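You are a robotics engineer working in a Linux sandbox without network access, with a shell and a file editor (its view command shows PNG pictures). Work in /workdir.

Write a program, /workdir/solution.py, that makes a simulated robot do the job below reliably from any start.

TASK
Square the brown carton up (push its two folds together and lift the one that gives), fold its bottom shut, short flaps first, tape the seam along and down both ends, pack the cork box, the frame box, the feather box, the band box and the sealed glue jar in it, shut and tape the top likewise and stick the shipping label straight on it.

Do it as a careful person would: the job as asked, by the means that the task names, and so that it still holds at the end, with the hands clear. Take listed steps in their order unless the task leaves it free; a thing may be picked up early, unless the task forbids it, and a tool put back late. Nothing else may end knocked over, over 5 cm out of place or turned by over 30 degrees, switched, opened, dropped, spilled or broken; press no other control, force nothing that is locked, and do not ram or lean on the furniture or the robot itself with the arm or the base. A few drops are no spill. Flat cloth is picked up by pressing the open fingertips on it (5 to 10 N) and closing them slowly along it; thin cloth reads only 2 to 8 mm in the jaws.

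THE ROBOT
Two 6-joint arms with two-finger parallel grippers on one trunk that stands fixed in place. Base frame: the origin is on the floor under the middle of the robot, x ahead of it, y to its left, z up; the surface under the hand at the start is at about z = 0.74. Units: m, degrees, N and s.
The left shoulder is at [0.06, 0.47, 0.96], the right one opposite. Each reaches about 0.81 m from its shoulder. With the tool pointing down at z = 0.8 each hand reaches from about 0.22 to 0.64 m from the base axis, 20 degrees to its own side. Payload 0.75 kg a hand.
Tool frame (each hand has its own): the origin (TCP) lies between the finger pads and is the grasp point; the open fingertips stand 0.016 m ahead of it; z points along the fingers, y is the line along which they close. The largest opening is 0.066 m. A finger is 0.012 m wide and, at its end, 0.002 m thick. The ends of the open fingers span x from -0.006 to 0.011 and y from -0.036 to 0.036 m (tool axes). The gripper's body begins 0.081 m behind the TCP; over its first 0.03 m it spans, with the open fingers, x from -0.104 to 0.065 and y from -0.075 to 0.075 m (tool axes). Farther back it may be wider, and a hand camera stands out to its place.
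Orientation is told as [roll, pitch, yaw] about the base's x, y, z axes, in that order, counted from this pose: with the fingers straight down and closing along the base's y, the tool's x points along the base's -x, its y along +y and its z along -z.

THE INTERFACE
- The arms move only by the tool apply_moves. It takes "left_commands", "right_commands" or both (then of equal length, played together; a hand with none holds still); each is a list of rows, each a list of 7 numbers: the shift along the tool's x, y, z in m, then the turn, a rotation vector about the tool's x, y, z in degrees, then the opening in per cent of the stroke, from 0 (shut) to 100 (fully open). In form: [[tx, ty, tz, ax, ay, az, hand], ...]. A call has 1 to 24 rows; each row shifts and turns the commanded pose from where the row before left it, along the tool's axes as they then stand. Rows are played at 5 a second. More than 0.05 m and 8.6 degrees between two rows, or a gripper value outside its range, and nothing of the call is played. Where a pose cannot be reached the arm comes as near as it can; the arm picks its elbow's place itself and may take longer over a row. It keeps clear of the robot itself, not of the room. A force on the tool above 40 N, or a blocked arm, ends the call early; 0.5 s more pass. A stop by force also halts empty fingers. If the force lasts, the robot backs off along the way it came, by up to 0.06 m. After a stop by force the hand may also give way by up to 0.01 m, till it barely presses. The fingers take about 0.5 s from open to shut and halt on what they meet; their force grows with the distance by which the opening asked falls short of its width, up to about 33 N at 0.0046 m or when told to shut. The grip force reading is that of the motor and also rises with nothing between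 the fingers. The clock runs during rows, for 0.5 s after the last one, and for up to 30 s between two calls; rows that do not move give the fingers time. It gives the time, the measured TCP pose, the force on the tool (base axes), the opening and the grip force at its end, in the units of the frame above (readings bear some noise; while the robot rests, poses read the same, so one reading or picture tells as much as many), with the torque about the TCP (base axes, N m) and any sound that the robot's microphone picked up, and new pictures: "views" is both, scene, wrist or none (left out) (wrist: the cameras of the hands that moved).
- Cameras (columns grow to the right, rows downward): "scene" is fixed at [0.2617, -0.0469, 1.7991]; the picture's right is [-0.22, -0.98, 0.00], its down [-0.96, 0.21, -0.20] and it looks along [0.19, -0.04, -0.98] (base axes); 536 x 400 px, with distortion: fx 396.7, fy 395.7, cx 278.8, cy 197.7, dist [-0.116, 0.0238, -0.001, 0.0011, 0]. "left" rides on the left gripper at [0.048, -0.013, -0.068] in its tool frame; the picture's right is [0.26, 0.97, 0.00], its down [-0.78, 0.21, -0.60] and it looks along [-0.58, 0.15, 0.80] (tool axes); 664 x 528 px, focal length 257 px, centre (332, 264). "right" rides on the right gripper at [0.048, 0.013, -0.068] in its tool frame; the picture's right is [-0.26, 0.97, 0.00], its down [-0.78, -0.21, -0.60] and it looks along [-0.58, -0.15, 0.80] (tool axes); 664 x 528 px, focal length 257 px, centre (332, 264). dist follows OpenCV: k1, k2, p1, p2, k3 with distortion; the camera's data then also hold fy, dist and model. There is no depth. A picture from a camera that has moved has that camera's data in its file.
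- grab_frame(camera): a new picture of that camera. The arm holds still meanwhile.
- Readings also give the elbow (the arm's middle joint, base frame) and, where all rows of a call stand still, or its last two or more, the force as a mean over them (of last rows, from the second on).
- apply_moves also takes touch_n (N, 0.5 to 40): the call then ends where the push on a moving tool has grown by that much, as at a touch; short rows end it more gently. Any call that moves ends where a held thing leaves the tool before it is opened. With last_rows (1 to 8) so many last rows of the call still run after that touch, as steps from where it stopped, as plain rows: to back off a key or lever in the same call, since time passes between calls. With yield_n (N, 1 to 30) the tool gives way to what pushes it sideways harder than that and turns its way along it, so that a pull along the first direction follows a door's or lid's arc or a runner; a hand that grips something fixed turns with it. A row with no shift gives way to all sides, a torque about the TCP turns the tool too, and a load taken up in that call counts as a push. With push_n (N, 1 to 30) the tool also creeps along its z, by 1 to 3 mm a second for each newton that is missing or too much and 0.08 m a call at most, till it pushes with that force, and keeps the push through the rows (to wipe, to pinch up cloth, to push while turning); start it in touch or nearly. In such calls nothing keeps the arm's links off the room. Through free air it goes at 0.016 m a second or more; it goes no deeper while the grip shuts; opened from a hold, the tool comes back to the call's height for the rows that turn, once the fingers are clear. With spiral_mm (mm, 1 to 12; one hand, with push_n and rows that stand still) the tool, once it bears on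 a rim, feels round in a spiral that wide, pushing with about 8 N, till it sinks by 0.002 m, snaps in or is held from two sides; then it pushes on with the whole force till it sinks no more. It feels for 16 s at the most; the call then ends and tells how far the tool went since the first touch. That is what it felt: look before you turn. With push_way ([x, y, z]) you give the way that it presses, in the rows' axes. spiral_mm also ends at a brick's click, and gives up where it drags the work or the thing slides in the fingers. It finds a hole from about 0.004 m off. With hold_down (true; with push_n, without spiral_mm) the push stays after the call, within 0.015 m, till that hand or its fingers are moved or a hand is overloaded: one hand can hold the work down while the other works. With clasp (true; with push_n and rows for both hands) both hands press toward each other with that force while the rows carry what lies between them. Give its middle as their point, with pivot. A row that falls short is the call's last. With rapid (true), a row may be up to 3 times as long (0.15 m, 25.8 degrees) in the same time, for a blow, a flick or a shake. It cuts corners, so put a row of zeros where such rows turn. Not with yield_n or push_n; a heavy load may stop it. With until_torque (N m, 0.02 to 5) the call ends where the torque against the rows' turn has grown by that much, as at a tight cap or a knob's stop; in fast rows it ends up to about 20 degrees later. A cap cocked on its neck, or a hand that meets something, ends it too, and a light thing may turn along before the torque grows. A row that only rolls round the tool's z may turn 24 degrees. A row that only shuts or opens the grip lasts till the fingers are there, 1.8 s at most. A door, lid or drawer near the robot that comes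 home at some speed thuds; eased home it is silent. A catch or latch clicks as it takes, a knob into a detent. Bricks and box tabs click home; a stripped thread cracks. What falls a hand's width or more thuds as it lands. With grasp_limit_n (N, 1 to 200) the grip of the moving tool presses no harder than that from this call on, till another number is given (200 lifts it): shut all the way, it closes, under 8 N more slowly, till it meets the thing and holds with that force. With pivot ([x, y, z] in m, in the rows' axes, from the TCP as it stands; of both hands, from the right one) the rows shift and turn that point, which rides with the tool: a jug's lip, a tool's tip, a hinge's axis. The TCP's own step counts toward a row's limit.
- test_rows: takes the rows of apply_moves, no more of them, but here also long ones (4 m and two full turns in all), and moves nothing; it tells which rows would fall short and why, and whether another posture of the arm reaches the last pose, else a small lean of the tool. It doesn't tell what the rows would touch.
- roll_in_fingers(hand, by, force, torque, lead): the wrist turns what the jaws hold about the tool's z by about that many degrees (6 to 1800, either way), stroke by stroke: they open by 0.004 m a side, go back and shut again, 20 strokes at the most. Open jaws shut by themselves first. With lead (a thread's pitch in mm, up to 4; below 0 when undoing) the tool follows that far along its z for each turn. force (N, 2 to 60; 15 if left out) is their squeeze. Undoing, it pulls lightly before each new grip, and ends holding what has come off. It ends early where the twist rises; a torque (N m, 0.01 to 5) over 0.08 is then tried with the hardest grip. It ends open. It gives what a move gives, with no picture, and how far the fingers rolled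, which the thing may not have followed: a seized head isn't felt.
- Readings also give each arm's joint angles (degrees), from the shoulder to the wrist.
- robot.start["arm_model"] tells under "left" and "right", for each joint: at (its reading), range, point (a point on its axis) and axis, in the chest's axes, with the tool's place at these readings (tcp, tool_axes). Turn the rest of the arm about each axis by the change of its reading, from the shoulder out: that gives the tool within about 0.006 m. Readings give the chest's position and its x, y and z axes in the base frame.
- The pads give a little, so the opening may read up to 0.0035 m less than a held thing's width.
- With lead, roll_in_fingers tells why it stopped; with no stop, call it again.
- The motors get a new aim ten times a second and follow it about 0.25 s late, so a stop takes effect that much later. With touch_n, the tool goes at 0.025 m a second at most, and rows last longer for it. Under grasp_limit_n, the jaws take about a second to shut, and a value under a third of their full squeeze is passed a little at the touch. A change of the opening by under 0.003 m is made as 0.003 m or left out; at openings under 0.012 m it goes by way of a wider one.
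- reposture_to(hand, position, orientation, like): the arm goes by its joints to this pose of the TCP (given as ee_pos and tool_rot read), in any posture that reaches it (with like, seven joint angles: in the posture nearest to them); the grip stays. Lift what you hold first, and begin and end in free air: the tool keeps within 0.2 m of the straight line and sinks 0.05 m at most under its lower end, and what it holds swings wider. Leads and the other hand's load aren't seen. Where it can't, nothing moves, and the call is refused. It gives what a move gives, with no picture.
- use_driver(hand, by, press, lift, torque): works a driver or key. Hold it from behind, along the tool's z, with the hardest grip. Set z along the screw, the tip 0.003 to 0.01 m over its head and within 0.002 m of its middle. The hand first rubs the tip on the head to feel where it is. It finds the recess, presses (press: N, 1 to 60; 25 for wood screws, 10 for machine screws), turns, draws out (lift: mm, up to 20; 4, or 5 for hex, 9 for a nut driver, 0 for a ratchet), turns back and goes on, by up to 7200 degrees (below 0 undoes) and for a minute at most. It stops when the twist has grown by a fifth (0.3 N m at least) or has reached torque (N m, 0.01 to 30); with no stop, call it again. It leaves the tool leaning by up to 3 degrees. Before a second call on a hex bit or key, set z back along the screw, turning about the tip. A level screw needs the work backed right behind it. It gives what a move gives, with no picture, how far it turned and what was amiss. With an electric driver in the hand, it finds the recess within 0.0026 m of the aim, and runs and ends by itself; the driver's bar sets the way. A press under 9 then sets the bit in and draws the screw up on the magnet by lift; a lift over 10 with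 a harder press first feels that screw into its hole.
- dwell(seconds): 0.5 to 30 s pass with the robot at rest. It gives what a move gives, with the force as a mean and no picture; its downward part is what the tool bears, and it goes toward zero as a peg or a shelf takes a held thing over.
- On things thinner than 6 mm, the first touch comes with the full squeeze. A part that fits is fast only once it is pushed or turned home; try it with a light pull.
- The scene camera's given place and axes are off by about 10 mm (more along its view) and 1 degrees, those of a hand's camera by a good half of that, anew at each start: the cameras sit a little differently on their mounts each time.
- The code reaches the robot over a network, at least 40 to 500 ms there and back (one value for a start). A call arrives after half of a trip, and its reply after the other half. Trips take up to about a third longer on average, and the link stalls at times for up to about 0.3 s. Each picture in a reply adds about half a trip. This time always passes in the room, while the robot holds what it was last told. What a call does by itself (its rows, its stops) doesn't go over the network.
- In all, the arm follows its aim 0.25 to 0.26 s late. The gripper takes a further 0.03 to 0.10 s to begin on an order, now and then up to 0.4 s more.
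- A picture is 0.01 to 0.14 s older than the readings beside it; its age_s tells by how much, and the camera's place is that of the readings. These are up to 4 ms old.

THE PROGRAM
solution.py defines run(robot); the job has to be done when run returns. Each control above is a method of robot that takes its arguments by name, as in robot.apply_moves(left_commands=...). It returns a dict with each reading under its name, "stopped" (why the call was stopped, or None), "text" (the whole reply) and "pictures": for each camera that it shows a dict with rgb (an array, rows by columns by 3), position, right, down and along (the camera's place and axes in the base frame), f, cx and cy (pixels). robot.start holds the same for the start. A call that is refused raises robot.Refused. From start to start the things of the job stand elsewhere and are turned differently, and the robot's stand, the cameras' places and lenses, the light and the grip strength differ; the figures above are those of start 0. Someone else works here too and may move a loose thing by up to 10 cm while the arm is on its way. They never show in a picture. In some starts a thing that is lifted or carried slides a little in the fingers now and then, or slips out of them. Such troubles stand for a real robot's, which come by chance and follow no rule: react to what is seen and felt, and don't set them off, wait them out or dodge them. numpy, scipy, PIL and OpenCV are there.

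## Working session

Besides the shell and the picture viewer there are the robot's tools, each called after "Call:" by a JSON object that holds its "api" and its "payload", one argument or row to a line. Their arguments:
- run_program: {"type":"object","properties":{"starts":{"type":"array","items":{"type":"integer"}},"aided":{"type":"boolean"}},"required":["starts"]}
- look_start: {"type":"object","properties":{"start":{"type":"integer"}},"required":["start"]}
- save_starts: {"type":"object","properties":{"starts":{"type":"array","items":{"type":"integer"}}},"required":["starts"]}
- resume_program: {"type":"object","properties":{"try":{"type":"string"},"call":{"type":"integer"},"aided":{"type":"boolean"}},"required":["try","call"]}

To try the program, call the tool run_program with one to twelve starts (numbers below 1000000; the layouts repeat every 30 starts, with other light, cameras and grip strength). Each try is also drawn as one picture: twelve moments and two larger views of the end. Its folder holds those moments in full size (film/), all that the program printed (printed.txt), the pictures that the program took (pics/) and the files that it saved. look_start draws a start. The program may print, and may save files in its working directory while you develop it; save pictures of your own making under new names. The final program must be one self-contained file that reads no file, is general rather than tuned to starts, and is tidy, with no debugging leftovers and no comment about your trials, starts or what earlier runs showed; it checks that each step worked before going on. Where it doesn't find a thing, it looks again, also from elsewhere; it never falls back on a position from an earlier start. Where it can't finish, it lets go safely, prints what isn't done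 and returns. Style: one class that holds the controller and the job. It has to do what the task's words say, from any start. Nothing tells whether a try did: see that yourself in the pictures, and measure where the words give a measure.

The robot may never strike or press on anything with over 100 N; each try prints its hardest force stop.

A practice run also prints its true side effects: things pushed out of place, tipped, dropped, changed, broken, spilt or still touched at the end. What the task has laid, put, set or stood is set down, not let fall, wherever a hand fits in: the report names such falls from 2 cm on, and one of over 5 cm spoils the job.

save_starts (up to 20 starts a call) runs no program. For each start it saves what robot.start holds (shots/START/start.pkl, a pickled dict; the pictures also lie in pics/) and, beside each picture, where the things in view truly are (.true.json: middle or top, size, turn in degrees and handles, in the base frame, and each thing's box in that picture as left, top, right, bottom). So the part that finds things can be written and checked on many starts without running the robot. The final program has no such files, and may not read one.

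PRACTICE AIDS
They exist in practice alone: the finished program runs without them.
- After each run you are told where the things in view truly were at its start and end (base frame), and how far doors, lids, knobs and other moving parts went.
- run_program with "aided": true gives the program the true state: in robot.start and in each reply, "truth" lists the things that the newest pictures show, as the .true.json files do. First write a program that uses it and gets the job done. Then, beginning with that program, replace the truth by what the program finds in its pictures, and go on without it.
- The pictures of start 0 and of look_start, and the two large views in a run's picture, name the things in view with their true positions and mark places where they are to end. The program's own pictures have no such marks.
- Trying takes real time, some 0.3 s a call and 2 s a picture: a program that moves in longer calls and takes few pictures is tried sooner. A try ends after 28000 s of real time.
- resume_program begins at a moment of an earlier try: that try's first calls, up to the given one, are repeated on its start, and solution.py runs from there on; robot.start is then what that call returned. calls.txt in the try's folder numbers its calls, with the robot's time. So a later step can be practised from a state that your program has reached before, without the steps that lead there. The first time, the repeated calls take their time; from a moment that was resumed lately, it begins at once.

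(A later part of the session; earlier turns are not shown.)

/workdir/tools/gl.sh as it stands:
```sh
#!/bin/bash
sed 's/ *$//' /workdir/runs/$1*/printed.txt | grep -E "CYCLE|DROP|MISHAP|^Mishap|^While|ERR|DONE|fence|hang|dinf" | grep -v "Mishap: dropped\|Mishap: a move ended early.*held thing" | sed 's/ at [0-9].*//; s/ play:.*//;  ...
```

Call:
{"api": "run_program", "payload": {
  "starts": [336,337,338,339,340],
  "aided": true
}}

```text
start 336: the program ran to its end; ended at 622 s after 242 calls; force stops 0; side effects: none; picture: runs/129_start336/film.png
truly, at the start (base frame, m): brown carton middle [0.368, -0.256, 0.742], turned -77.0 degrees; cork box middle [0.33, 0.038, 0.753], turned -29.0 degrees; brown carton inside top [0.325, -0.265, 0.818], turned -77.0 degrees; frame box middle [0.451, -0.062, 0.76], turned 87.0 degrees; feather box middle [0.331, 0.146, 0.755], turned 101.0 degrees; band box middle [0.599, -0.087, 0.754], turned -171.0 degrees; sealed glue jar middle [0.35, -0.09, 0.759], turned -115.0 degrees; shipping label middle [0.473, 0.094, 0.815], turned -67.0 degrees; brown carton left wall middle [0.362, -0.226, 0.748], turned to 2.0 degrees (shut 90.0, open 0.0); brown carton left bottom flap middle [0.279, -0.245, 0.748], turned to 0.0 degrees (shut 90.0, open 0.0); brown carton front bottom flap middle [0.281, -0.275, 0.742], turned to 0.0 degrees (shut 90.0, open 0.0); brown carton left top flap middle [0.444, -0.208, 0.748], turned to 0.0 degrees (shut 90.0, open 0.0); brown carton back wall middle [0.401, -0.402, 0.751], turned to 178.0 degrees (shut 90.0, open 0.0); brown carton front top flap middle [0.455, -0.236, 0.742], turned to 0.0 degrees (shut 90.0, open 0.0); brown carton back bottom flap middle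 [0.314, -0.421, 0.751], turned to 0.0 degrees (shut 90.0, open 0.0); brown carton back top flap middle [0.487, -0.383, 0.751], turned to 0.0 degrees (shut 90.0, open 0.0)
truly, at the end (base frame, m): brown carton middle [0.368, -0.256, 0.742], turned -77.0 degrees; cork box middle [0.33, 0.038, 0.753], turned -29.0 degrees; brown carton inside top [0.325, -0.265, 0.818], turned -77.0 degrees; frame box middle [0.451, -0.062, 0.76], turned 87.0 degrees; feather box middle [0.331, 0.146, 0.755], turned 101.0 degrees; band box middle [0.599, -0.087, 0.754], turned -171.0 degrees; sealed glue jar middle [0.35, -0.09, 0.759], turned -115.0 degrees; shipping label middle [0.473, 0.094, 0.815], turned -67.0 degrees; red tape gun middle [0.487, -0.648, 0.769], turned 1.0 degrees; glued skirt middle [0.445, -0.858, 0.781], turned 90.0 degrees; glued skirt middle [0.355, -0.858, 0.781], turned 88.0 degrees; glued skirt middle [0.535, -0.858, 0.781], turned 90.0 degrees; brown carton right wall middle [0.407, -0.432, 0.744], turned to 2.0 degrees (shut 90.0, open 0.0); brown carton right bottom flap middle [0.324, -0.45, 0.744], turned to -0.0 degrees (shut 90.0, open 0.0); brown carton right top flap middle [0.49, -0.413, 0.744], turned to -0.0 degrees (shut 90.0, open 0.0); brown carton back wall middle [0.401, -0.402, 0.751], turned to 178.0 degrees (shut 90.0, open 0.0)
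truly, parts that move: brown carton left wall turns from 90 (shut) to 0 (open) degrees: 2 at the start, 2 to 2 on the way, 2 at the end; brown carton left bottom flap turns from 90 (shut) to 0 (open) degrees: 0 at the start, 0 to 0 on the way, 0 at the end; brown carton front bottom flap turns from 90 (shut) to 0 (open) degrees: 0 at the start, 0 to 0 on the way, 0 at the end; brown carton left top flap turns from 90 (shut) to 0 (open) degrees: 0 at the start, 0 to 0 on the way, 0 at the end; brown carton back wall turns from 90 (shut) to 0 (open) degrees: 178 at the start, 178 to 178 on the way, 178 at the end; brown carton front top flap turns from 90 (shut) to 0 (open) degrees: 0 at the start, 0 to 0 on the way, 0 at the end; brown carton back bottom flap turns from 90 (shut) to 0 (open) degrees: 0 at the start, 0 to 0 on the way, 0 at the end; brown carton back top flap turns from 90 (shut) to 0 (open) degrees: 0 at the start, 0 to 0 on the way, 0 at the end

start 337: the program ran to its end; ended at 333 s after 125 calls; force stops 0; side effects: batch skirt tipped; batch skirt tipped; batch skirt was pushed out of place; batch skirt was pushed out of place; picture: runs/129_start337/film.png
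truly, at the start (base frame, m): brown carton middle [0.49, -0.071, 0.742], turned -74.0 degrees; cork box middle [0.389, 0.16, 0.753], turned 11.0 degrees; brown carton inside top [0.447, -0.083, 0.818], turned -74.0 degrees; frame box middle [0.503, 0.174, 0.76], turned -95.0 degrees; feather box middle [0.387, 0.259, 0.755], turned -92.0 degrees; band box middle [0.463, 0.343, 0.754], turned -97.0 degrees; sealed glue jar middle [0.594, 0.348, 0.759], turned 126.0 degrees; shipping label middle [0.657, 0.172, 0.815], turned -98.0 degrees; brown carton left bottom flap middle [0.4, -0.065, 0.748], turned to 0.0 degrees (shut 90.0, open 0.0); brown carton front bottom flap middle [0.404, -0.095, 0.742], turned to 0.0 degrees (shut 90.0, open 0.0); brown carton left wall middle [0.482, -0.042, 0.748], turned to 2.0 degrees (shut 90.0, open 0.0); brown carton back bottom flap middle [0.445, -0.239, 0.751], turned to 0.0 degrees (shut 90.0, open 0.0); brown carton left top flap middle [0.564, -0.019, 0.748], turned to 0.0 degrees (shut 90.0, open 0.0); brown carton back wall middle [0.53, -0.215, 0.751], turned to 178.0 degrees (shut 90.0, open 0.0); brown carton front top flap middle [0.575, -0.047, 0.742], turned to 0.0 degrees (shut 90.0, open 0.0); label feeder middle [0.683, 0.169, 0.777], turned -98.0 degrees
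truly, at the end (base frame, m): brown carton middle [0.49, -0.071, 0.742], turned -74.0 degrees; cork box middle [0.389, 0.16, 0.753], turned 11.0 degrees; brown carton inside top [0.447, -0.083, 0.818], turned -74.0 degrees; frame box middle [0.503, 0.174, 0.76], turned -95.0 degrees; feather box middle [0.387, 0.259, 0.755], turned -92.0 degrees; band box middle [0.463, 0.343, 0.754], turned -97.0 degrees; sealed glue jar middle [0.594, 0.348, 0.759], turned 126.0 degrees; shipping label middle [0.657, 0.172, 0.815], turned -98.0 degrees; glued skirt middle [0.495, -0.658, 0.781], turned 90.0 degrees; glued skirt middle [0.467, -0.683, 0.766], turned 10.0 degrees; red tape gun middle [0.507, -0.543, 0.769], turned 48.0 degrees; glued skirt middle [0.472, -0.778, 0.765], turned 46.0 degrees; glued skirt middle [0.54, -0.742, 0.781], turned 90.0 degrees; blank cork middle [0.385, -0.834, 0.757], turned -90.0 degrees; glued skirt middle [0.585, -0.658, 0.781], turned 90.0 degrees; blank cork middle [0.385, -0.882, 0.757], turned -90.0 degrees
truly, parts that move: brown carton left bottom flap turns from 90 (shut) to 0 (open) degrees: 0 at the start, 0 to 0 on the way, 0 at the end; brown carton front bottom flap turns from 90 (shut) to 0 (open) degrees: 0 at the start, 0 to 0 on the way, 0 at the end; brown carton left wall turns from 90 (shut) to 0 (open) degrees: 2 at the start, 2 to 2 on the way, 2 at the end; brown carton back bottom flap turns from 90 (shut) to 0 (open) degrees: 0 at the start, 0 to 0 on the way, 0 at the end; brown carton left top flap turns from 90 (shut) to 0 (open) degrees: 0 at the start, 0 to 0 on the way, 0 at the end; brown carton back wall turns from 90 (shut) to 0 (open) degrees: 178 at the start, 178 to 178 on the way, 178 at the end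; brown carton front top flap turns from 90 (shut) to 0 (open) degrees: 0 at the start, 0 to 0 on the way, 0 at the end; brown carton back top flap turns from 90 (shut) to 0 (open) degrees: 0 at the start, 0 to 0 on the way, 0 at the end

start 338: the program ran to its end; ended at 1286 s after 476 calls; force stops 2, the hardest at 52 N; side effects: batch skirt tipped; batch skirt tipped; batch skirt tipped; batch skirt tipped; batch skirt on the floor; batch skirt was pushed out of place; picture: runs/129_start338/film.png
truly, at the start (base frame, m): brown carton middle [0.417, -0.24, 0.742], turned -67.0 degrees; cork box middle [0.369, -0.015, 0.753], turned 101.0 degrees; brown carton inside top [0.376, -0.257, 0.819], turned -67.0 degrees; frame box middle [0.411, 0.13, 0.76], turned 70.0 degrees; feather box middle [0.309, 0.122, 0.755], turned -169.0 degrees; band box middle [0.617, 0.25, 0.754], turned 72.0 degrees; sealed glue jar middle [0.46, 0.252, 0.759], turned 4.0 degrees; shipping label middle [0.527, 0.105, 0.815], turned -124.0 degrees; label feeder middle [0.549, 0.091, 0.777], turned -124.0 degrees; brown carton left bottom flap middle [0.327, -0.245, 0.748], turned to 0.0 degrees (shut 90.0, open 0.0); brown carton left wall middle [0.406, -0.212, 0.748], turned to 2.0 degrees (shut 90.0, open 0.0); brown carton front bottom flap middle [0.335, -0.274, 0.742], turned to -0.0 degrees (shut 90.0, open 0.0); brown carton left top flap middle [0.484, -0.179, 0.748], turned to 0.0 degrees (shut 90.0, open 0.0); brown carton front top flap middle [0.499, -0.206, 0.742], turned to -0.0 degrees (shut 90.0, open 0.0); brown carton back bottom flap middle [0.393, -0.412, 0.751], turned to 0.0 degrees (shut 90.0, open 0.0); brown carton back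 wall middle [0.475, -0.378, 0.751], turned to 178.0 degrees (shut 90.0, open 0.0)
truly, at the end (base frame, m): brown carton middle [0.417, -0.24, 0.742], turned -68.0 degrees; cork box middle [0.369, -0.015, 0.753], turned 101.0 degrees; brown carton inside top [0.376, -0.257, 0.818], turned -68.0 degrees; frame box middle [0.411, 0.13, 0.76], turned 70.0 degrees; feather box middle [0.309, 0.122, 0.755], turned -169.0 degrees; band box middle [0.617, 0.25, 0.754], turned 72.0 degrees; sealed glue jar middle [0.46, 0.252, 0.759], turned 4.0 degrees; shipping label middle [0.527, 0.105, 0.815], turned -124.0 degrees; glued skirt middle [0.4, -0.842, 0.781], turned 90.0 degrees; glued skirt middle [0.45, -0.804, 0.766], turned 10.0 degrees; blank cork middle [0.335, -0.934, 0.757], turned -90.0 degrees; blank cork middle [0.335, -0.982, 0.757], turned -90.0 degrees; glued skirt middle [0.467, -0.877, 0.765], turned 130.0 degrees; red tape gun middle [0.509, -0.625, 0.767], turned 0.0 degrees
truly, parts that move: brown carton left bottom flap turns from 90 (shut) to 0 (open) degrees: 0 at the start, 0 to 0 on the way, 0 at the end; brown carton left wall turns from 90 (shut) to 0 (open) degrees: 2 at the start, 2 to 2 on the way, 2 at the end; brown carton front bottom flap turns from 90 (shut) to 0 (open) degrees: -0 at the start, -0 to -0 on the way, 0 at the end; brown carton left top flap turns from 90 (shut) to 0 (open) degrees: 0 at the start, 0 to 0 on the way, 0 at the end; brown carton front top flap turns from 90 (shut) to 0 (open) degrees: -0 at the start, -0 to -0 on the way, -0 at the end; brown carton back bottom flap turns from 90 (shut) to 0 (open) degrees: 0 at the start, 0 to 0.4 on the way, 0.4 at the end; brown carton back wall turns from 90 (shut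) to 0 (open) degrees: 178 at the start, 178 to 178 on the way, 178 at the end; brown carton back top flap turns from 90 (shut) to 0 (open) degrees: 0 at the start, 0 to 0 on the way, 0 at the end

start 339: the program ran to its end; ended at 892 s after 364 calls; force stops 1, the hardest at 40 N; side effects: none; picture: runs/129_start339/film.png
truly, at the start (base frame, m): cork box middle [0.332, 0.066, 0.753], turned -11.0 degrees; brown carton inside top [0.476, -0.15, 0.818], turned -83.0 degrees; frame box middle [0.541, 0.135, 0.76], turned 88.0 degrees; feather box middle [0.339, 0.176, 0.755], turned -6.0 degrees; band box middle [0.551, 0.235, 0.754], turned 115.0 degrees; sealed glue jar middle [0.428, 0.019, 0.759], turned 1.0 degrees; shipping label middle [0.63, 0.068, 0.815], turned -98.0 degrees; brown carton left bottom flap middle [0.433, -0.125, 0.748], turned to 0.0 degrees (shut 90.0, open 0.0); brown carton front bottom flap middle [0.432, -0.155, 0.742], turned to 0.0 degrees (shut 90.0, open 0.0); brown carton left wall middle [0.517, -0.114, 0.748], turned to 2.0 degrees (shut 90.0, open 0.0); brown carton back bottom flap middle [0.45, -0.304, 0.751], turned to 0.0 degrees (shut 90.0, open 0.0); brown carton back wall middle [0.539, -0.293, 0.751], turned to 178.0 degrees (shut 90.0, open 0.0); brown carton left top flap middle [0.601, -0.104, 0.748], turned to 0.0 degrees (shut 90.0, open 0.0); brown carton front top flap middle [0.609, -0.134, 0.742], turned to 0.0 degrees (shut 90.0, open 0.0); brown carton back top flap middle [0.627, -0.282, 0.751], turned to 0.0 degrees (shut 90.0, open 0.0); red tape gun middle [0.462, -0.484, 0.769], turned 12.0 degrees
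truly, at the end (base frame, m): cork box middle [0.332, 0.066, 0.753], turned -11.0 degrees; brown carton inside top [0.476, -0.15, 0.818], turned -83.0 degrees; frame box middle [0.541, 0.135, 0.76], turned 88.0 degrees; feather box middle [0.339, 0.176, 0.755], turned -6.0 degrees; band box middle [0.551, 0.235, 0.754], turned 115.0 degrees; sealed glue jar middle [0.428, 0.019, 0.759], turned 1.0 degrees; shipping label middle [0.63, 0.068, 0.815], turned -98.0 degrees; red tape gun middle [0.467, -0.487, 0.769], turned 4.0 degrees; brown carton right bottom flap middle [0.458, -0.333, 0.744], turned to -0.0 degrees (shut 90.0, open 0.0); brown carton back bottom flap middle [0.45, -0.304, 0.751], turned to 0.0 degrees (shut 90.0, open 0.0); brown carton right wall middle [0.542, -0.323, 0.744], turned to 2.0 degrees (shut 90.0, open 0.0); brown carton back wall middle [0.539, -0.293, 0.751], turned to 178.0 degrees (shut 90.0, open 0.0); glued skirt middle [0.445, -0.758, 0.781], turned 90.0 degrees; glued skirt middle [0.355, -0.758, 0.781], turned 90.0 degrees; glued skirt middle [0.535, -0.758, 0.781], turned 90.0 degrees; brown carton right top flap middle [0.627, -0.313, 0.744], turned to -0.0 degrees (shut 90.0, open 0.0)
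truly, parts that move: brown carton left bottom flap turns from 90 (shut) to 0 (open) degrees: 0 at the start, 0 to 0 on the way, 0 at the end; brown carton front bottom flap turns from 90 (shut) to 0 (open) degrees: 0 at the start, 0 to 0 on the way, 0 at the end; brown carton left wall turns from 90 (shut) to 0 (open) degrees: 2 at the start, 2 to 2 on the way, 2 at the end; brown carton back bottom flap turns from 90 (shut) to 0 (open) degrees: 0 at the start, 0 to 0 on the way, 0 at the end; brown carton back wall turns from 90 (shut) to 0 (open) degrees: 178 at the start, 178 to 178 on the way, 178 at the end; brown carton left top flap turns from 90 (shut) to 0 (open) degrees: 0 at the start, 0 to 0 on the way, 0 at the end; brown carton front top flap turns from 90 (shut) to 0 (open) degrees: 0 at the start, 0 to 0 on the way, 0 at the end; brown carton back top flap turns from 90 (shut) to 0 (open) degrees: 0 at the start, 0 to 0 on the way, 0 at the end

start 340: the program ran to its end; ended at 521 s after 196 calls; force stops 1, the hardest at 40 N; side effects: batch skirt tipped; batch skirt tipped; batch skirt was pushed out of place; batch skirt was pushed out of place; batch skirt was pushed out of place; picture: runs/129_start340/film.png
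truly, at the start (base frame, m): cork box middle [0.355, 0.126, 0.753], turned -147.0 degrees; brown carton inside top [0.372, -0.171, 0.819], turned -86.0 degrees; frame box middle [0.477, 0.074, 0.76], turned -26.0 degrees; feather box middle [0.342, 0.014, 0.755], turned -4.0 degrees; band box middle [0.461, 0.192, 0.754], turned 15.0 degrees; sealed glue jar middle [0.641, 0.237, 0.759], turned 19.0 degrees; shipping label middle [0.581, 0.022, 0.815], turned -89.0 degrees; brown carton left wall middle [0.414, -0.137, 0.748], turned to 2.0 degrees (shut 90.0, open 0.0); brown carton left bottom flap middle [0.329, -0.144, 0.748], turned to 0.0 degrees (shut 90.0, open 0.0); brown carton back wall middle [0.428, -0.317, 0.751], turned to 178.0 degrees (shut 90.0, open 0.0); brown carton front bottom flap middle [0.328, -0.174, 0.742], turned to -0.0 degrees (shut 90.0, open 0.0); brown carton left top flap middle [0.499, -0.131, 0.748], turned to 0.0 degrees (shut 90.0, open 0.0); brown carton front top flap middle [0.505, -0.16, 0.742], turned to -0.0 degrees (shut 90.0, open 0.0); brown carton back bottom flap middle [0.339, -0.324, 0.751], turned to 0.0 degrees (shut 90.0, open 0.0); brown carton back top flap middle [0.516, -0.31, 0.751], turned to 0.0 degrees (shut 90.0, open 0.0); brown carton right wall middle [0.43, -0.347, 0.744], turned to 2.0 degrees (shut 90.0, open 0.0)
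truly, at the end (base frame, m): brown carton middle [0.416, -0.167, 0.742], turned -86.0 degrees; cork box middle [0.355, 0.126, 0.753], turned -147.0 degrees; brown carton inside top [0.372, -0.171, 0.819], turned -86.0 degrees; frame box middle [0.477, 0.074, 0.76], turned -26.0 degrees; feather box middle [0.342, 0.014, 0.755], turned -4.0 degrees; band box middle [0.461, 0.192, 0.754], turned 15.0 degrees; sealed glue jar middle [0.641, 0.237, 0.759], turned 19.0 degrees; shipping label middle [0.581, 0.022, 0.815], turned -89.0 degrees; glued skirt middle [0.36, -0.752, 0.784], turned 56.0 degrees
truly, parts that move: brown carton left wall turns from 90 (shut) to 0 (open) degrees: 2 at the start, 2 to 2 on the way, 2 at the end; brown carton left bottom flap turns from 90 (shut) to 0 (open) degrees: 0 at the start, 0 to 0 on the way, 0 at the end; brown carton back wall turns from 90 (shut) to 0 (open) degrees: 178 at the start, 178 to 178 on the way, 178 at the end; brown carton front bottom flap turns from 90 (shut) to 0 (open) degrees: -0 at the start, -0 to -0 on the way, -0 at the end; brown carton left top flap turns from 90 (shut) to 0 (open) degrees: 0 at the start, 0 to 0 on the way, 0 at the end; brown carton front top flap turns from 90 (shut) to 0 (open) degrees: -0 at the start, -0 to -0 on the way, -0 at the end; brown carton back bottom flap turns from 90 (shut) to 0 (open) degrees: 0 at the start, 0 to 0 on the way, 0 at the end; brown carton back top flap turns from 90 (shut) to 0 (open) degrees: 0 at the start, 0 to 0 on the way, 0 at the end
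```

```bash
cd /workdir; for s in 336 337 338 339 340; do echo == $s; tools/gl.sh 129_start$s | grep -v CYCLE | cut -c1-90; done
```

```text
== 336
  sh 2,3,-2 edges [0.255 0.22 ] fence -1.061 [-0.858] car
  DROP 73 tape gun 1 36 466,-638,966
  76 MISHAP cycle move travel
  DROP 129 tape gun 19 23 453,-655,925
  132 MISHAP cycle take_gun
  DROP 205 tape gun 2 23 452,-671,798
  DROP 234 tape gun 9 11 460,-667,789
ALL DONE
ALL DONE 242
== 337
  sh -4,0,3 edges [0.3  0.41] fence -0.630 [-0.742] car
  DROP 74 tape gun 1 30 515,-459,972
  77 MISHAP cycle move travel
Mishap: the right hand has no room to work.
  101 MISHAP cycle ready_gun slide_gun best ?
Mishap: the right hand has no room to work.
  123 MISHAP cycle ready_gun slide_gun best ?
ERR 125 RuntimeError('the right hand has no room to work') ['main', 'attempt', 'cycle', 'r
== 338
  sh 7,-1,1 edges [0.26 0.31] fence -1.024 [-0.758] car
  DROP 75 tape gun 1 35 497,-610,970
  78 MISHAP cycle move travel
Mishap: a move ended early (stopped in row 6 (right hand): the force on the tool passed it
  112 MISHAP cycle take_gun pick go
  DROP 175 tape gun 1 11 468,-615,847
  178 MISHAP cycle put_gun_back lower go
  DROP 260 tape gun 4 11 473,-619,821
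  263 MISHAP cycle put_gun_back lower go
  DROP 320 tape gun 1 36 506,-587,970
  323 MISHAP cycle move travel
Mishap: a move ended early (stopped in row 1 (right hand): the force on the tool passed it
  379 MISHAP cycle ready_gun slide_gun pick grip
While clearing the right hand: a pose is out of reach.
Mishap: the tape gun lies out of reach.
  474 MISHAP cycle ready_gun
ERR 476 RuntimeError('the tape gun lies out of reach') ['main', 'attempt', 'cycle', 'ready
== 339
  sh -1,-2,-2 edges [0.25  0.305] fence -0.740 [-0.842] car
  DROP 76 tape gun 2 33 473,-510,963
  79 MISHAP cycle move travel
  DROP 138 tape gun 3 11 421,-509,823
  141 MISHAP cycle put_gun_back lower go
  DROP 195 tape gun 25 26 453,-572,956
  199 MISHAP cycle take_gun
  DROP 251 tape gun 1 26 430,-519,783
  DROP 278 tape gun 31 34 430,-510,876
  282 MISHAP cycle put_gun_back move travel
Mishap: a move ended early (stopped in row 2 (right hand): the force on the tool passed it
  315 MISHAP cycle take_gun pick grip
ALL DONE
ALL DONE 364
== 340
  sh 3,-0,-1 edges [0.255 0.305] fence -0.780 [-0.758] car
  DROP 76 tape gun 49 50 527,-627,866
  81 MISHAP cycle put_gun_back move travel
Mishap: a move ended early (stopped in row 1 (right hand): the force on the tool passed it
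  139 MISHAP cycle ready_gun slide_gun pick grip
  190 MISHAP cycle move travel
ERR 196 RuntimeError('a move ended early (stopped in row 5 (right hand): the held thing le
```

```bash
cd /workdir && wc -l src/*.py && grep -n "fence" src/*.py | head -50
```

```text
    26 src/00_head.py
   155 src/10_geom.py
   221 src/20_shapes.py
   179 src/30_image.py
   370 src/40_motion.py
   307 src/50_vision.py
   186 src/60_goods.py
   199 src/70_setup.py
   151 src/72_stand.py
   412 src/74_shut.py
   147 src/76_pack.py
   107 src/78_label.py
   103 src/90_run.py
   111 src/dev.py
  2674 total
src/50_vision.py:278:        self.fence_off_board(points[(np.abs(points - (0.78, -0.1, self.table + 0.19)) < (0.22, 0.5, 0.1)).all(1)])
src/50_vision.py:281:        self.fence_off_right()
src/50_vision.py:283:    def fence_off_right(self):
src/50_vision.py:285:        beside, fence = self.place[GUN][1, 3] - 0.16, block((0.5, -0.2, self.table), (0.6, 0.4, 0.16))
src/50_vision.py:286:        self.unknown = [shift(beside * Y) @ fence]
src/50_vision.py:291:        self.fixtures.append(shift(GRID[0, taken.sum(0) > 4, 1].max(initial=beside - 0.2) * Y) @ fence)
src/50_vision.py:294:    def fence_off_board(self, points):
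src/dev.py:95:            print('  sh', F(s.sh, 1e3), 'edges', s.edges, 'fence %.3f' % (s.fixtures[-1][1, 3] + .2), [t['centre'][1] for k, t in T.items() if 'skirt' in k], *[n[:3] + ' ' + s.err(n) for n in s.place if n != FEEDER])
```

```bash
cd /workdir && cat src/50_vision.py
```

```text
    # ------------------------------------------------------------------ seeing

    def look(self, *cameras):
        """New views from cameras, taken with the arms at rest."""
        hands = [hand for hand in HANDS if hand in cameras]
        if hands:
            self.play({hand: [self.goal(hand)] for hand in hands}, views='both' if 'scene' in cameras else 'wrist')
        pictures = (self.reply if hands else self.robot.grab_frame(camera='scene'))['pictures']
        views = []
        for camera in cameras:
            shot = pictures[camera]
            told = axes(vec(*shot['along']), vec(*shot['down']), shot['position'])
            views.append(self.situate({
                'camera': camera, 'rgb': np.asarray(shot['rgb'], np.uint8), 'lens': vec(*shot.get('dist', [0] * 5)),
                'matrix': np.array([[shot['f'], 0, shot['cx'] - 0.5],
                                    [0, shot.get('fy', shot['f']), shot['cy'] - 0.5], [0, 0, 1]]),
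                'told': told if camera == 'scene' else np.linalg.solve(self.read_pose(camera), told),
                'read': {hand: self.joints(hand) - self.offset[hand] for hand in HANDS},
                'gaps': {hand: self.gap(hand) for hand in HANDS}}))
        return views

    def camera_pose(self, view):
        camera = view['camera']
        pose = view['told'] @ self.mount[camera]
        if camera == 'scene':
            return pose
        return self.base[camera] @ forward(camera, view['read'][camera] + self.offset[camera])[0] @ pose

    def situate(self, view):
        """Adds the camera's true pose, its colour balance and the arms' places to a view."""
        arms = [arm_spheres(hand, (view['read'][hand] + self.offset[hand])[None], hand_spheres(view['gaps'][hand]))
                for hand in HANDS]
        spheres = np.vstack([arm[0][0] for arm in arms]), np.hstack([arm[1] for arm in arms])
        return {**view, 'pose': self.camera_pose(view), 'gains': self.gains[view['camera']], 'arms': spheres}

    def aim_camera(self, hand, target, azimuth, slope=55, away=0.28):
        """Brings a hand's camera to where it sees a point clear of the fingers, looking about that way."""
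        sight = vec(-0.15, 0.05 * SIDE[hand], 1)
        poses, costs = [], []
        for swing, rise, stretch, roll in itertools.product((0, 25, -25, 50, -50, 80, -80), (0, 12, -12, -24),
                                                            (1, 1.3, 1.7), range(-90, 91, 30)):
            pose = shift(target) @ pointing(azimuth + swing, slope + rise, roll) @ shift(-away * stretch * Z)
            poses.append([pose @ np.linalg.inv(axes(sight, Y, (0.048, -0.012 * SIDE[hand], -0.068)))])
            costs.append(0.1 * abs(swing) + 0.2 * abs(rise) + 12 * (stretch - 1) + 0.02 * abs(roll))
        self.move(hand, poses[self.choose(hand, poses, np.array(costs), enough=30)[0]][0], STROKE)

    def calibrate(self):
        """Finds the joints' offsets and the cameras' true places from many views of the table."""
        self.park(*HANDS)
        views = self.look('scene')
        for hand in HANDS:
            room, postures = self.gauge(hand), []
            while len(postures) < 13:
                point = self.random.uniform((0.28, -0.1, 0.94), (0.55, 0.45, 1.1)) * (1, SIDE[hand], 1)
                target = self.random.uniform((0.45, -0.2, 0.76), (0.7, 0.15, 0.76))
                roll = self.random.uniform(-30, 30) + 14 * (len(postures) - 6)
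                q = self.posture(hand, axes(target - point, Y, point) @ turn(Z, roll) @ turn(Y, 25), 1)
                if self.leeway(hand, q) > 14 and room(q[None]).min() > 0.05:
                    postures.append(q)
            for q in postures:
                self.travel(hand, q)
                views += self.look(hand)
            self.park(hand)
        points = self.adjust(views)
        for camera in self.gains:
            self.gains[camera] = colour_balance(view['rgb'] for view in views if view['camera'] == camera)
        return [self.situate(view) for view in views], points

    def adjust(self, views):
        """Fits the arms' and cameras' errors to the features that the views share; gives the features' places."""
        seen_in, track, rays = feature_tracks(views)
        arm = np.r_[1, 1, 1, 2, 2, 3, [0.005] * 3, [0.6] * 3, [0.003] * 3, 0.4, 0.4, 0]
        spread = np.r_[arm, arm, 0.01, 0.01, 0.02, 1, 1, 1]

        def solve(x, weights):
            errors = x * spread
            for hand, (offset, mount, base) in zip(HANDS, errors[:36].reshape(2, 3, 6)):
                self.offset[hand], self.mount[hand] = offset, motion(mount)
                self.base[hand] = shift(shoulder(hand)) @ motion(base) @ shift(-shoulder(hand))
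            self.mount['scene'] = motion(errors[36:])
            return triangulate(np.array([self.camera_pose(view) for view in views])[seen_in], track, rays, weights)

        x, weights = np.zeros(len(spread)), np.ones(len(track))
        for tolerance in 0.004 * vec(30, 20, 10, 6, 4, 3, 2, 1.5, 1, 1, 1, 1):
            for _ in range(4):
                _, miss, depth = solve(x, weights)
                trust = 1 / (1 + (norm(miss) / tolerance) ** 2)
                weights = (trust / np.maximum(depth, 0.1)) ** 2
            scale, miss = trust[:, None] / (1.5 * tolerance), solve(x, weights)[1]
            nudged = np.array([solve(x + 0.01 * e, weights)[1] for e in np.eye(len(x))])
            slopes = ((nudged - miss) * scale * 100).reshape(len(x), -1)
            x -= np.linalg.solve(slopes @ slopes.T + np.eye(len(x)), slopes @ (miss * scale).ravel() + x)
        points, miss, _ = solve(x, weights)
        if np.median(norm(miss)) > 0.003:
            raise RuntimeError('the views do not agree on where the cameras are')
        return points[np.bincount(track, norm(miss) < 0.003) >= 4]

    def fit(self, name, views, pose, spread, frame=None, reaches=(0.03, 0.02, 0.012, 0.006, 0.004, 0.003)):
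        """Fits a thing's outline to views; gives the share of it that is confirmed, its pose and its bends.

        `spread` tells how far each of these may be off: shift and turn in `frame`, then the carton's bends.
        """
        spread = np.pad(np.asarray(spread, float), (0, 15 - len(spread)))
        free = np.flatnonzero(spread)
        frame = shift(pose[:3, 3]) if frame is None else frame
        inner, others = np.linalg.solve(frame, pose), self.obstacles([name])

        def model(x):
            step = np.zeros(15)
            step[free] = x * spread[free]
            moved, bends = frame @ motion(step) @ inner, self.bends + step[6:]
            return {colour: moved @ boxes for colour, boxes in self.parts(name, bends).items()}, moved, bends

        x, share = np.zeros(len(free)), 0.0
        samples = {colour: edge_points(boxes, 0.009 if name in (CARTON, GUN) else 0.005)
                   for colour, boxes in self.parts(name).items() if colour}
        for reach in reaches:
            parts, nudged = model(x)[0], [model(x + 0.001 * e)[0] for e in np.eye(len(x))]
            normal, pull, confirmed, total = np.eye(len(x)), -x, 0, 8
            for colour, (index, places, _) in samples.items():
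                screens = np.concatenate([others, *(boxes for key, boxes in parts.items() if key != colour)])
                moved = np.array([on_boxes(other[colour], index, places) for other in nudged])
                for view in views:
                    chosen, pixels, normals = outline(view, parts[colour], samples[colour], screens)
                    if len(chosen) < 4:
                        continue
                    size = norm(moved[0, chosen] - view['pose'][:3, 3]).mean() / view['matrix'][0, 0]
                    span = int(np.clip(reach / size, 3, 40))
                    miss, clarity = nearest_edges(view, colour, pixels, normals, span)
                    slopes = ((project(view, moved[:, chosen]) - pixels) * normals).sum(-1) * 1000
                    weights = np.where(clarity > 0.2, clarity, 0) / (1 + (3 * miss / span) ** 2) ** 2 * 2 / span
                    normal, pull = normal + (slopes * weights) @ slopes.T, pull + slopes @ (weights * miss)
                    confirmed += ((clarity > 0.2) & (np.abs(miss) < max(1.3, 0.002 / size))).sum()
                    total += len(chosen)
            x, share = x + np.linalg.solve(normal, pull), confirmed / total
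        _, pose, bends = model(x)
        if name == GUN and not self.holds(GUN):
            least = min(shown(views, colour, apply(pose, marks)) for colour, marks in GUN_MARKS.items())
            share *= min(0.55 + 3 * least, 1)
        return share, pose, bends

    def search(self, name, views, stance, yaws, spread):
        """The best fit of a thing anywhere on the table; `stance` is its pose over the origin before any yaw."""
        parts, scores = self.parts(name), np.zeros((len(yaws), *GRID.shape[:2]))
        for colour in filter(None, parts):
            heights = wireframe(stance @ parts[colour])[:, 2]
            levels, width = ((0.15, 0.9), 21) if name == CARTON and np.ptp(heights) > 0.06 else ((0.5,), 7)
            votes = np.min([top_view(views, colour, heights.min() + level * np.ptp(heights), np.array(self.fixtures))
                            for level in levels], 0)
            for score, yaw in zip(scores, yaws):
                inside = footprint(parts, colour, turn(Z, yaw) @ stance)
                ring = cv2.dilate(inside, np.ones((width, width))) - inside
                score += cv2.filter2D(votes, -1, inside / inside.sum() - ring / ring.sum(), borderType=0)
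        scores[:, (GRID[..., 0] < self.edges[0] - 0.02) | (GRID[..., 1] > self.edges[1] + 0.02)] = 0
        best = (0.0, None, None)
        for _ in range(6):
            k, i, j = np.unravel_index(scores.argmax(), scores.shape)
            scores[max(k - 2, 0):k + 3, norm(GRID - GRID[i, j]) < 0.04] = 0
            scores[:, norm(GRID - GRID[i, j]) < 0.04] *= 0.7
            share, pose, bends = self.fit(name, views, shift(GRID[i, j]) @ turn(Z, yaws[k]) @ stance, spread)
            if 0.3 < share < 0.6:
                share, pose, bends = self.fit(name, views, pose, spread)
            strayed = norm((pose - {**self.fallen, **self.place}.get(name, pose))[:2, 3])
            doubt = 0.15 * (strayed > 0.15 and name in self.place) + 0.2 * (strayed > 0.6)
            best = max(best, (share - doubt, pose, bends), key=first)
            if best[0] > 0.72 or scores.max() < 0.15:
                break
        return best

    def resting(self, attitude, name=CARTON):
        """A thing's pose when it rests on the table over the origin."""
        corners = [apply(box, CORNERS) for box in attitude @ self.body(name)]
        return raised(attitude, self.table - np.min(corners, (0, 1))[2])

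    def stances(self, name):
        """The ways in which a thing may rest on the table, each with the yaws that tell its poses apart."""
        if name == CARTON and name in self.place:
            others = ((0, np.arange(40, 220, 10)), (90, np.arange(-180, 180, 10)), (180, np.arange(-150, 30, 10)))
            return [(shift(self.place[name][:3, 3] * (-1, -1, 0)) @ self.place[name], np.arange(-80, 81, 10)),
                    *((self.resting(turn(X, angle)), yaws) for angle, yaws in others
                      if self.bends[0] > 20 and not self.packed and abs(cos(angle) - self.place[name][2, 2]) > 0.03
                      and (angle < 180 or self.bends[5] > 45))]
        rest = shift((self.table + RESTING[name]) * Z)
        if name == CARTON:
            return [(rest @ turn(X, 90), np.arange(-170, 0, 10))]
        yaws = bearing(self.place.get(name, rest)[:3, 0]) + np.arange(-90, 270 if name == GUN else 90, 10)
        lost = name in self.fallen and name not in self.place
        return [(rest, np.zeros(1) if name == JAR else yaws),
                *((self.resting(attitude, name), yaws) for attitude in FALLEN.get(name, ()) if lost)]

    def refit(self, name, views, spread):
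        """Fits a thing where it is thought to be; the unshut carton also with other angles between its walls."""
        best, bends = self.fit(name, views, self.place[name], spread), self.bends
        swinging = spread in (LYING, HANGING) and bends[1:].max() < 45
        for skew in bends[0] + vec(14, -14, 28, -28):
            if swinging and best[0] < 0.7 and skew > 0:
                self.bends = np.r_[skew, bends[1:]]
                best = max(best, self.fit(name, views, self.place[name], spread), key=first)
        self.bends = bends
        return best

    def find(self, name, views, spread=ON_TABLE):
        """Brings a thing's place up to date from views, wherever it now is; tells whether it was seen."""
        found, spread = (0.0,), ASKEW if name == GUN and GUN in self.fallen else spread
        if name in self.place:
            share, pose, bends = self.refit(name, views, spread)
            steadied = name == CARTON and any(self.force[hand].any() or self.clamped(hand) and hand not in self.held
                                              for hand in HANDS)
            found = share + 0.2 * steadied, pose, bends
        for k, (stance, yaws) in enumerate(self.stances(name)):
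            if found[0] < ((0.6, 0.4) if name == CARTON else (0.72, 0.9))[k > 0]:
                found = max(found, self.search(name, views, stance, yaws, spread), key=first)
        if found[0] < (0.4 if name in self.fallen else 0.5):
            return False
        _, self.place[name], self.bends = found
        if name == LABEL:
            self.place[FEEDER] = self.place[LABEL]
        return True

    def look_around(self):
        """Views of the whole table, from above and from the hands that are free."""
        free = [hand for hand in HANDS if not (self.force[hand].any() or self.clamped(hand))]
        self.stand_back(*free)
        views = self.look('scene', *free)
        for hand, target in itertools.product(free, (vec(0.42, 0, 0), vec(0.48, 0.28, 0))):
            self.aim_camera(hand, target * (1, SIDE[hand], 1) + self.table * Z, -45 * SIDE[hand], away=0.35)
            views += self.look(hand)
            self.park(hand)
        return views

    def see(self, name, cameras=('scene', *HANDS), spread=ON_TABLE):
        """Looks at a thing, if need be from elsewhere; tells how far it is from where it was thought to be."""
        before = self.place.get(name, np.eye(4))
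        if self.find(name, self.look(*cameras), spread):
            step = between(before, self.place[name])
            return norm(step[:3]) + 0.001 * norm(step[3:]) * (name != JAR)
        if not self.find(name, self.look_around(), spread):
            raise RuntimeError(f'the {name} is not to be seen')
        return np.inf

    def seek_fallen(self, name):
        """Finds a thing that has slipped out of the fingers."""
        self.fallen[name] = self.place.pop(name, self.fallen[name])
        spot = vec(*self.fallen[name][:2, 3], self.table)
        hand = LEFT if spot[1] > 0 else RIGHT
        views = self.look_around()
        self.aim_camera(hand, spot, -45 * SIDE[hand], 75, 0.32)
        views += self.look(hand)
        self.park(hand)
        if not self.find(name, views, ASKEW):
            if name != GUN:
                raise RuntimeError(f'the {name} has fallen and is not to be seen')
            self.place[GUN] = self.gun_rest  # The job can go on till the gun is needed again.

    def review(self):
        """Checks from above that the loose things are still where they were."""
        views = self.look('scene')
        for name in (GUN, LABEL, *GOODS):
            if name not in self.packed and not self.holds(name):
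                points = wireframe(self.place[name] @ self.body(name))
                if (in_sight(views[0], points, self.obstacles([name])).mean() > 0.7
                        and self.fit(name, views, self.place[name], [1e-5], reaches=[0.008])[0] < 0.35):
                    self.find(name, views)

    def survey(self):
        """Calibrates, then finds the table and everything on it."""
        views, points = self.calibrate()
        self.unknown = []
        names = (CARTON, LABEL, GUN, *GOODS)
        missing = [name for name in names if not self.find(name, views, (0.03, 0.03, 0.01, 0, 0, 15))]
        if len(missing) == len(names):
            raise RuntimeError('nothing is to be seen on the table')
        self.table = np.percentile([self.place[n][2, 3] - RESTING[n] for n in names if n not in missing], 70)
        for name in self.place:
            self.place[name][2, 3] = self.table + RESTING.get(name, RESTING[LABEL])
        green = top_view(views, 'table', self.table, self.obstacles()) > 0.5
        self.edges = vec(GRID[green.sum(1) > 30, 0, 0].min(), GRID[0, green.sum(0) > 20, 1].max())
        self.fence_off_board(points[(np.abs(points - (0.78, -0.1, self.table + 0.19)) < (0.22, 0.5, 0.1)).all(1)])
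        for name in missing:
            self.see(name)
        self.fence_off_right()

    def fence_off_right(self):
        """Makes an obstacle of all that stands beyond the bare stretch of table to the right of the gun."""
        beside, fence = self.place[GUN][1, 3] - 0.16, block((0.5, -0.2, self.table), (0.6, 0.4, 0.16))
        self.unknown = [shift(beside * Y) @ fence]
        self.aim_camera(RIGHT, vec(0.46, beside - 0.06, self.table), 0, 80, 0.35)
        self.unknown = []
        green = top_view(self.look(RIGHT), 'table', self.table, self.obstacles())
        taken = (green < 0.3) & (np.abs(GRID[..., 0] - 0.44) < 0.08) & (GRID[..., 1] < beside)
        self.fixtures.append(shift(GRID[0, taken.sum(0) > 4, 1].max(initial=beside - 0.2) * Y) @ fence)
        self.park(RIGHT)

    def fence_off_board(self, points):
        """Makes an obstacle of the board that stands behind the work, from the features on it."""
        if len(points) < 15:
            return
        terms = np.c_[np.ones(len(points)), points[:, 1:]]
        plane = vec(np.median(points[:, 0]), 0, 0)
        for tolerance in np.geomspace(0.06, 0.01, 12):
            trust = 1 / (1 + ((terms @ plane - points[:, 0]) / tolerance) ** 2)
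            plane = np.linalg.lstsq(terms * trust[:, None], points[:, 0] * trust, rcond=None)[0]
        right, left = np.percentile(points[trust > 0.5, 1], (2, 98)) + (-0.08, 0.03)
        middle = vec(0, (right + left) / 2, self.table + 0.13)
        middle[0] = plane @ (1, *middle[1:])
        self.fixtures.append(axes(vec(1, *-plane[1:]), Y, middle) @ block(0.05 * Z, (0.32, left - right, 0.1)))
```

```bash
cd /workdir && grep -n "GRID =" -A3 src/*.py; grep -n "def top_view" -A22 src/30_image.py; grep -n "def in_sight" -A22 src/*.py; cat tools/vis.py
```

```text
src/20_shapes.py:207:GRID = np.stack(np.meshgrid(np.arange(0.15, 0.85, CELL), np.arange(-0.8, 0.55, CELL), 0, indexing='ij'), -1)[:, :, 0]
src/20_shapes.py-208-CORNERS = np.array(list(itertools.product((-1, 1), repeat=3)))
src/20_shapes.py-209-# How far a thing may be from where it is thought to be: shift, turn, then the carton's bends.
src/20_shapes.py-210-ON_TABLE = (0.03, 0.03, 0, 0, 0, 15)
115:def top_view(views, colour, height, screens):
116-    """How surely each cell of GRID has a colour at a height, over the views that see it."""
117-    points = GRID + height * Z
118-    seen = [np.reshape([in_sight(view, strip, screens) for strip in points.reshape(10, -1, 3)], GRID.shape[:2])
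119-            for view in views]
120-    votes = [sample(tinted(view, colour), project(view, points)) for view in views]
121-    return (np.sum(np.multiply(seen, votes), 0) + 0.0045) / (np.sum(seen, 0) + 0.01)
122-
123-
124-def shown(views, colour, points):
125-    """The share of points that some view shows in a colour."""
126-    places = [(view, project(view, points[None])) for view in views]
127-    return np.max([sample(tinted(view, colour), pixels) * in_frame(view, pixels) for view, pixels in places], 0).mean()
128-
129-
130-def footprint(parts, colour, pose, radius=64):
131-    """The cells in which a thing shows a colour from above, round the origin in the middle."""
132-    image = np.zeros((2 * radius + 1,) * 2, np.float32)
133-    boxes = [(apply(box, CORNERS), key == colour) for key in parts for box in pose @ parts[key]]
134-    for corners, shown in sorted(boxes, key=lambda box: box[0][:, 2].max() + 0.0004 * box[1]):
135-        cv2.fillConvexPoly(image, cv2.convexHull(np.int32(corners[:, 1::-1] / CELL + radius + 0.5)), int(shown))
136-    return image
137-
src/30_image.py:77:def in_sight(view, points, screens):
src/30_image.py-78-    """Which points lie in the picture with neither an arm nor one of the boxes `screens` before them."""
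src/30_image.py-79-    seen, eye = in_frame(view, project(view, points)), view['pose'][:3, 3]
src/30_image.py-80-    rays = points[seen] - eye
src/30_image.py-81-    seen[seen] = ~shaded(eye, points[seen], *view['arms']) & (cast(eye, rays, screens) > 1 - 0.003 / norm(rays))
src/30_image.py-82-    return seen
src/30_image.py-83-
src/30_image.py-84-
src/30_image.py-85-def outline(view, boxes, samples, screens):
src/30_image.py-86-    """Those edge points that lie on the boxes' visible outline: indices, pixels and outward normals."""
src/30_image.py-87-    index, places, along = samples
src/30_image.py-88-    points, eye = on_boxes(boxes, index, places), view['pose'][:3, 3]
src/30_image.py-89-    chosen = np.flatnonzero(in_sight(view, points, screens))
src/30_image.py-90-    points, ways = points[chosen], unit(boxes[index[chosen], :3, along[chosen]])
src/30_image.py-91-    across = unit(np.cross(points - eye, ways)) * 0.0002
src/30_image.py-92-    free, free_behind = (np.isinf(cast(eye, points + sign * across - eye, boxes)) for sign in (1, -1))
src/30_image.py-93-    pixels = project(view, points)
src/30_image.py-94-    normals = unit((project(view, points + 0.0002 * ways) - pixels)[:, ::-1] * (1, -1))
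src/30_image.py-95-    outward = np.sign(((project(view, points + across) - pixels) * normals).sum(1)) * np.where(free, 1, -1)
src/30_image.py-96-    keep = free != free_behind
src/30_image.py-97-    return chosen[keep], pixels[keep], (normals * outward[:, None])[keep]
src/30_image.py-98-
src/30_image.py-99-
import sys,pickle,time,os,glob; sys.path.insert(0,'/workdir/tmp')
from core import *
np.set_printoptions(precision=3,suppress=True,linewidth=200)
def overlay(P,v,names,crop=None,size=400,full=False):
    S=3; im=cv2.resize(v['rgb'],None,fx=S,fy=S,interpolation=cv2.INTER_CUBIC); A=[]
    for n in names:
        parts={c:P.pose_of(n)@b for c,b in P.parts(n).items()}
        for c,b in parts.items():
            if not c: continue
            sm=edge_points(b,.005); scr=np.concatenate([P.obstacles([n]),*(x for k,x in parts.items() if k!=c)])
            if full: q=on_boxes(b,*sm[:2]); px=project(v,q[in_sight(v,q,np.concatenate([scr,b]))])
            else: i,px,nr=outline(v,b,sm,scr)
            A+=list(px)
            for p in px: cv2.circle(im,tuple(np.int32((p+.5)*S)),1 if crop else 6,(0,255,255),-1)
    if crop and len(A):
        A=np.array(A); m=(A.min(0)+A.max(0))/2*S; r=np.ptp(A,axis=0).max()/2*S+30; k=size/2/r
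        return cv2.warpAffine(cv2.GaussianBlur(im,(0,0),max(.01,.4/k-.3)),np.array([[k,0,size/2-k*m[0]],[0,k,size/2-k*m[1]]]),(size,size))
    return cv2.resize(im,(size,size) if crop else (size,size*4//5),interpolation=cv2.INTER_AREA)
def sheet(ims,cols):
    ims=ims+[0*ims[0]]*(-len(ims)%cols); cv2.imwrite('/workdir/tmp/a.png',np.vstack([np.hstack(ims[i:i+cols]) for i in range(0,len(ims),cols)])[...,::-1])
class Log:
    """a run's log: views (decoded, situated), fits, history"""
    def __init__(s,run):
        s.d=glob.glob(f'/workdir/runs/{run}')[0]; s.V,s.F,s.H=pickle.load(open(s.d+'/log.pkl','rb'))
    def view(s,i): v=dict(s.V[i]); v['rgb']=cv2.imdecode(v['rgb'],1); return v
    def packer(s,n,k=-1):
        f=[f for f in s.F if f[0]<=n][k]; P=CartonPacker.__new__(CartonPacker); P.__dict__.update(pickle.loads(f[6])); P.reply=[h for h in s.H if h[0]<=n][-1][1]; return P,f
    def show(s,n,crop=True,size=400,full=False,k=-1):
        P,f=s.packer(n,k); P.place[f[1]]=f[5][1]; P.bends=f[5][2]; P.held={h:x for h,x in P.held.items() if x[0]!=f[1]}
        return [overlay(P,s.view(i),[f[1]],crop,size,full) for i in f[2]]
if __name__=='__main__':
    L=Log(sys.argv[1]); S=int(os.environ.get('S',360)); ims=[i for n in sys.argv[2:] for i in L.show(int(n),not os.environ.get('WIDE'),S,bool(os.environ.get('FULL')),int(os.environ.get('K',-1)))]; sheet(ims,min(len(ims),1500//S))
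```

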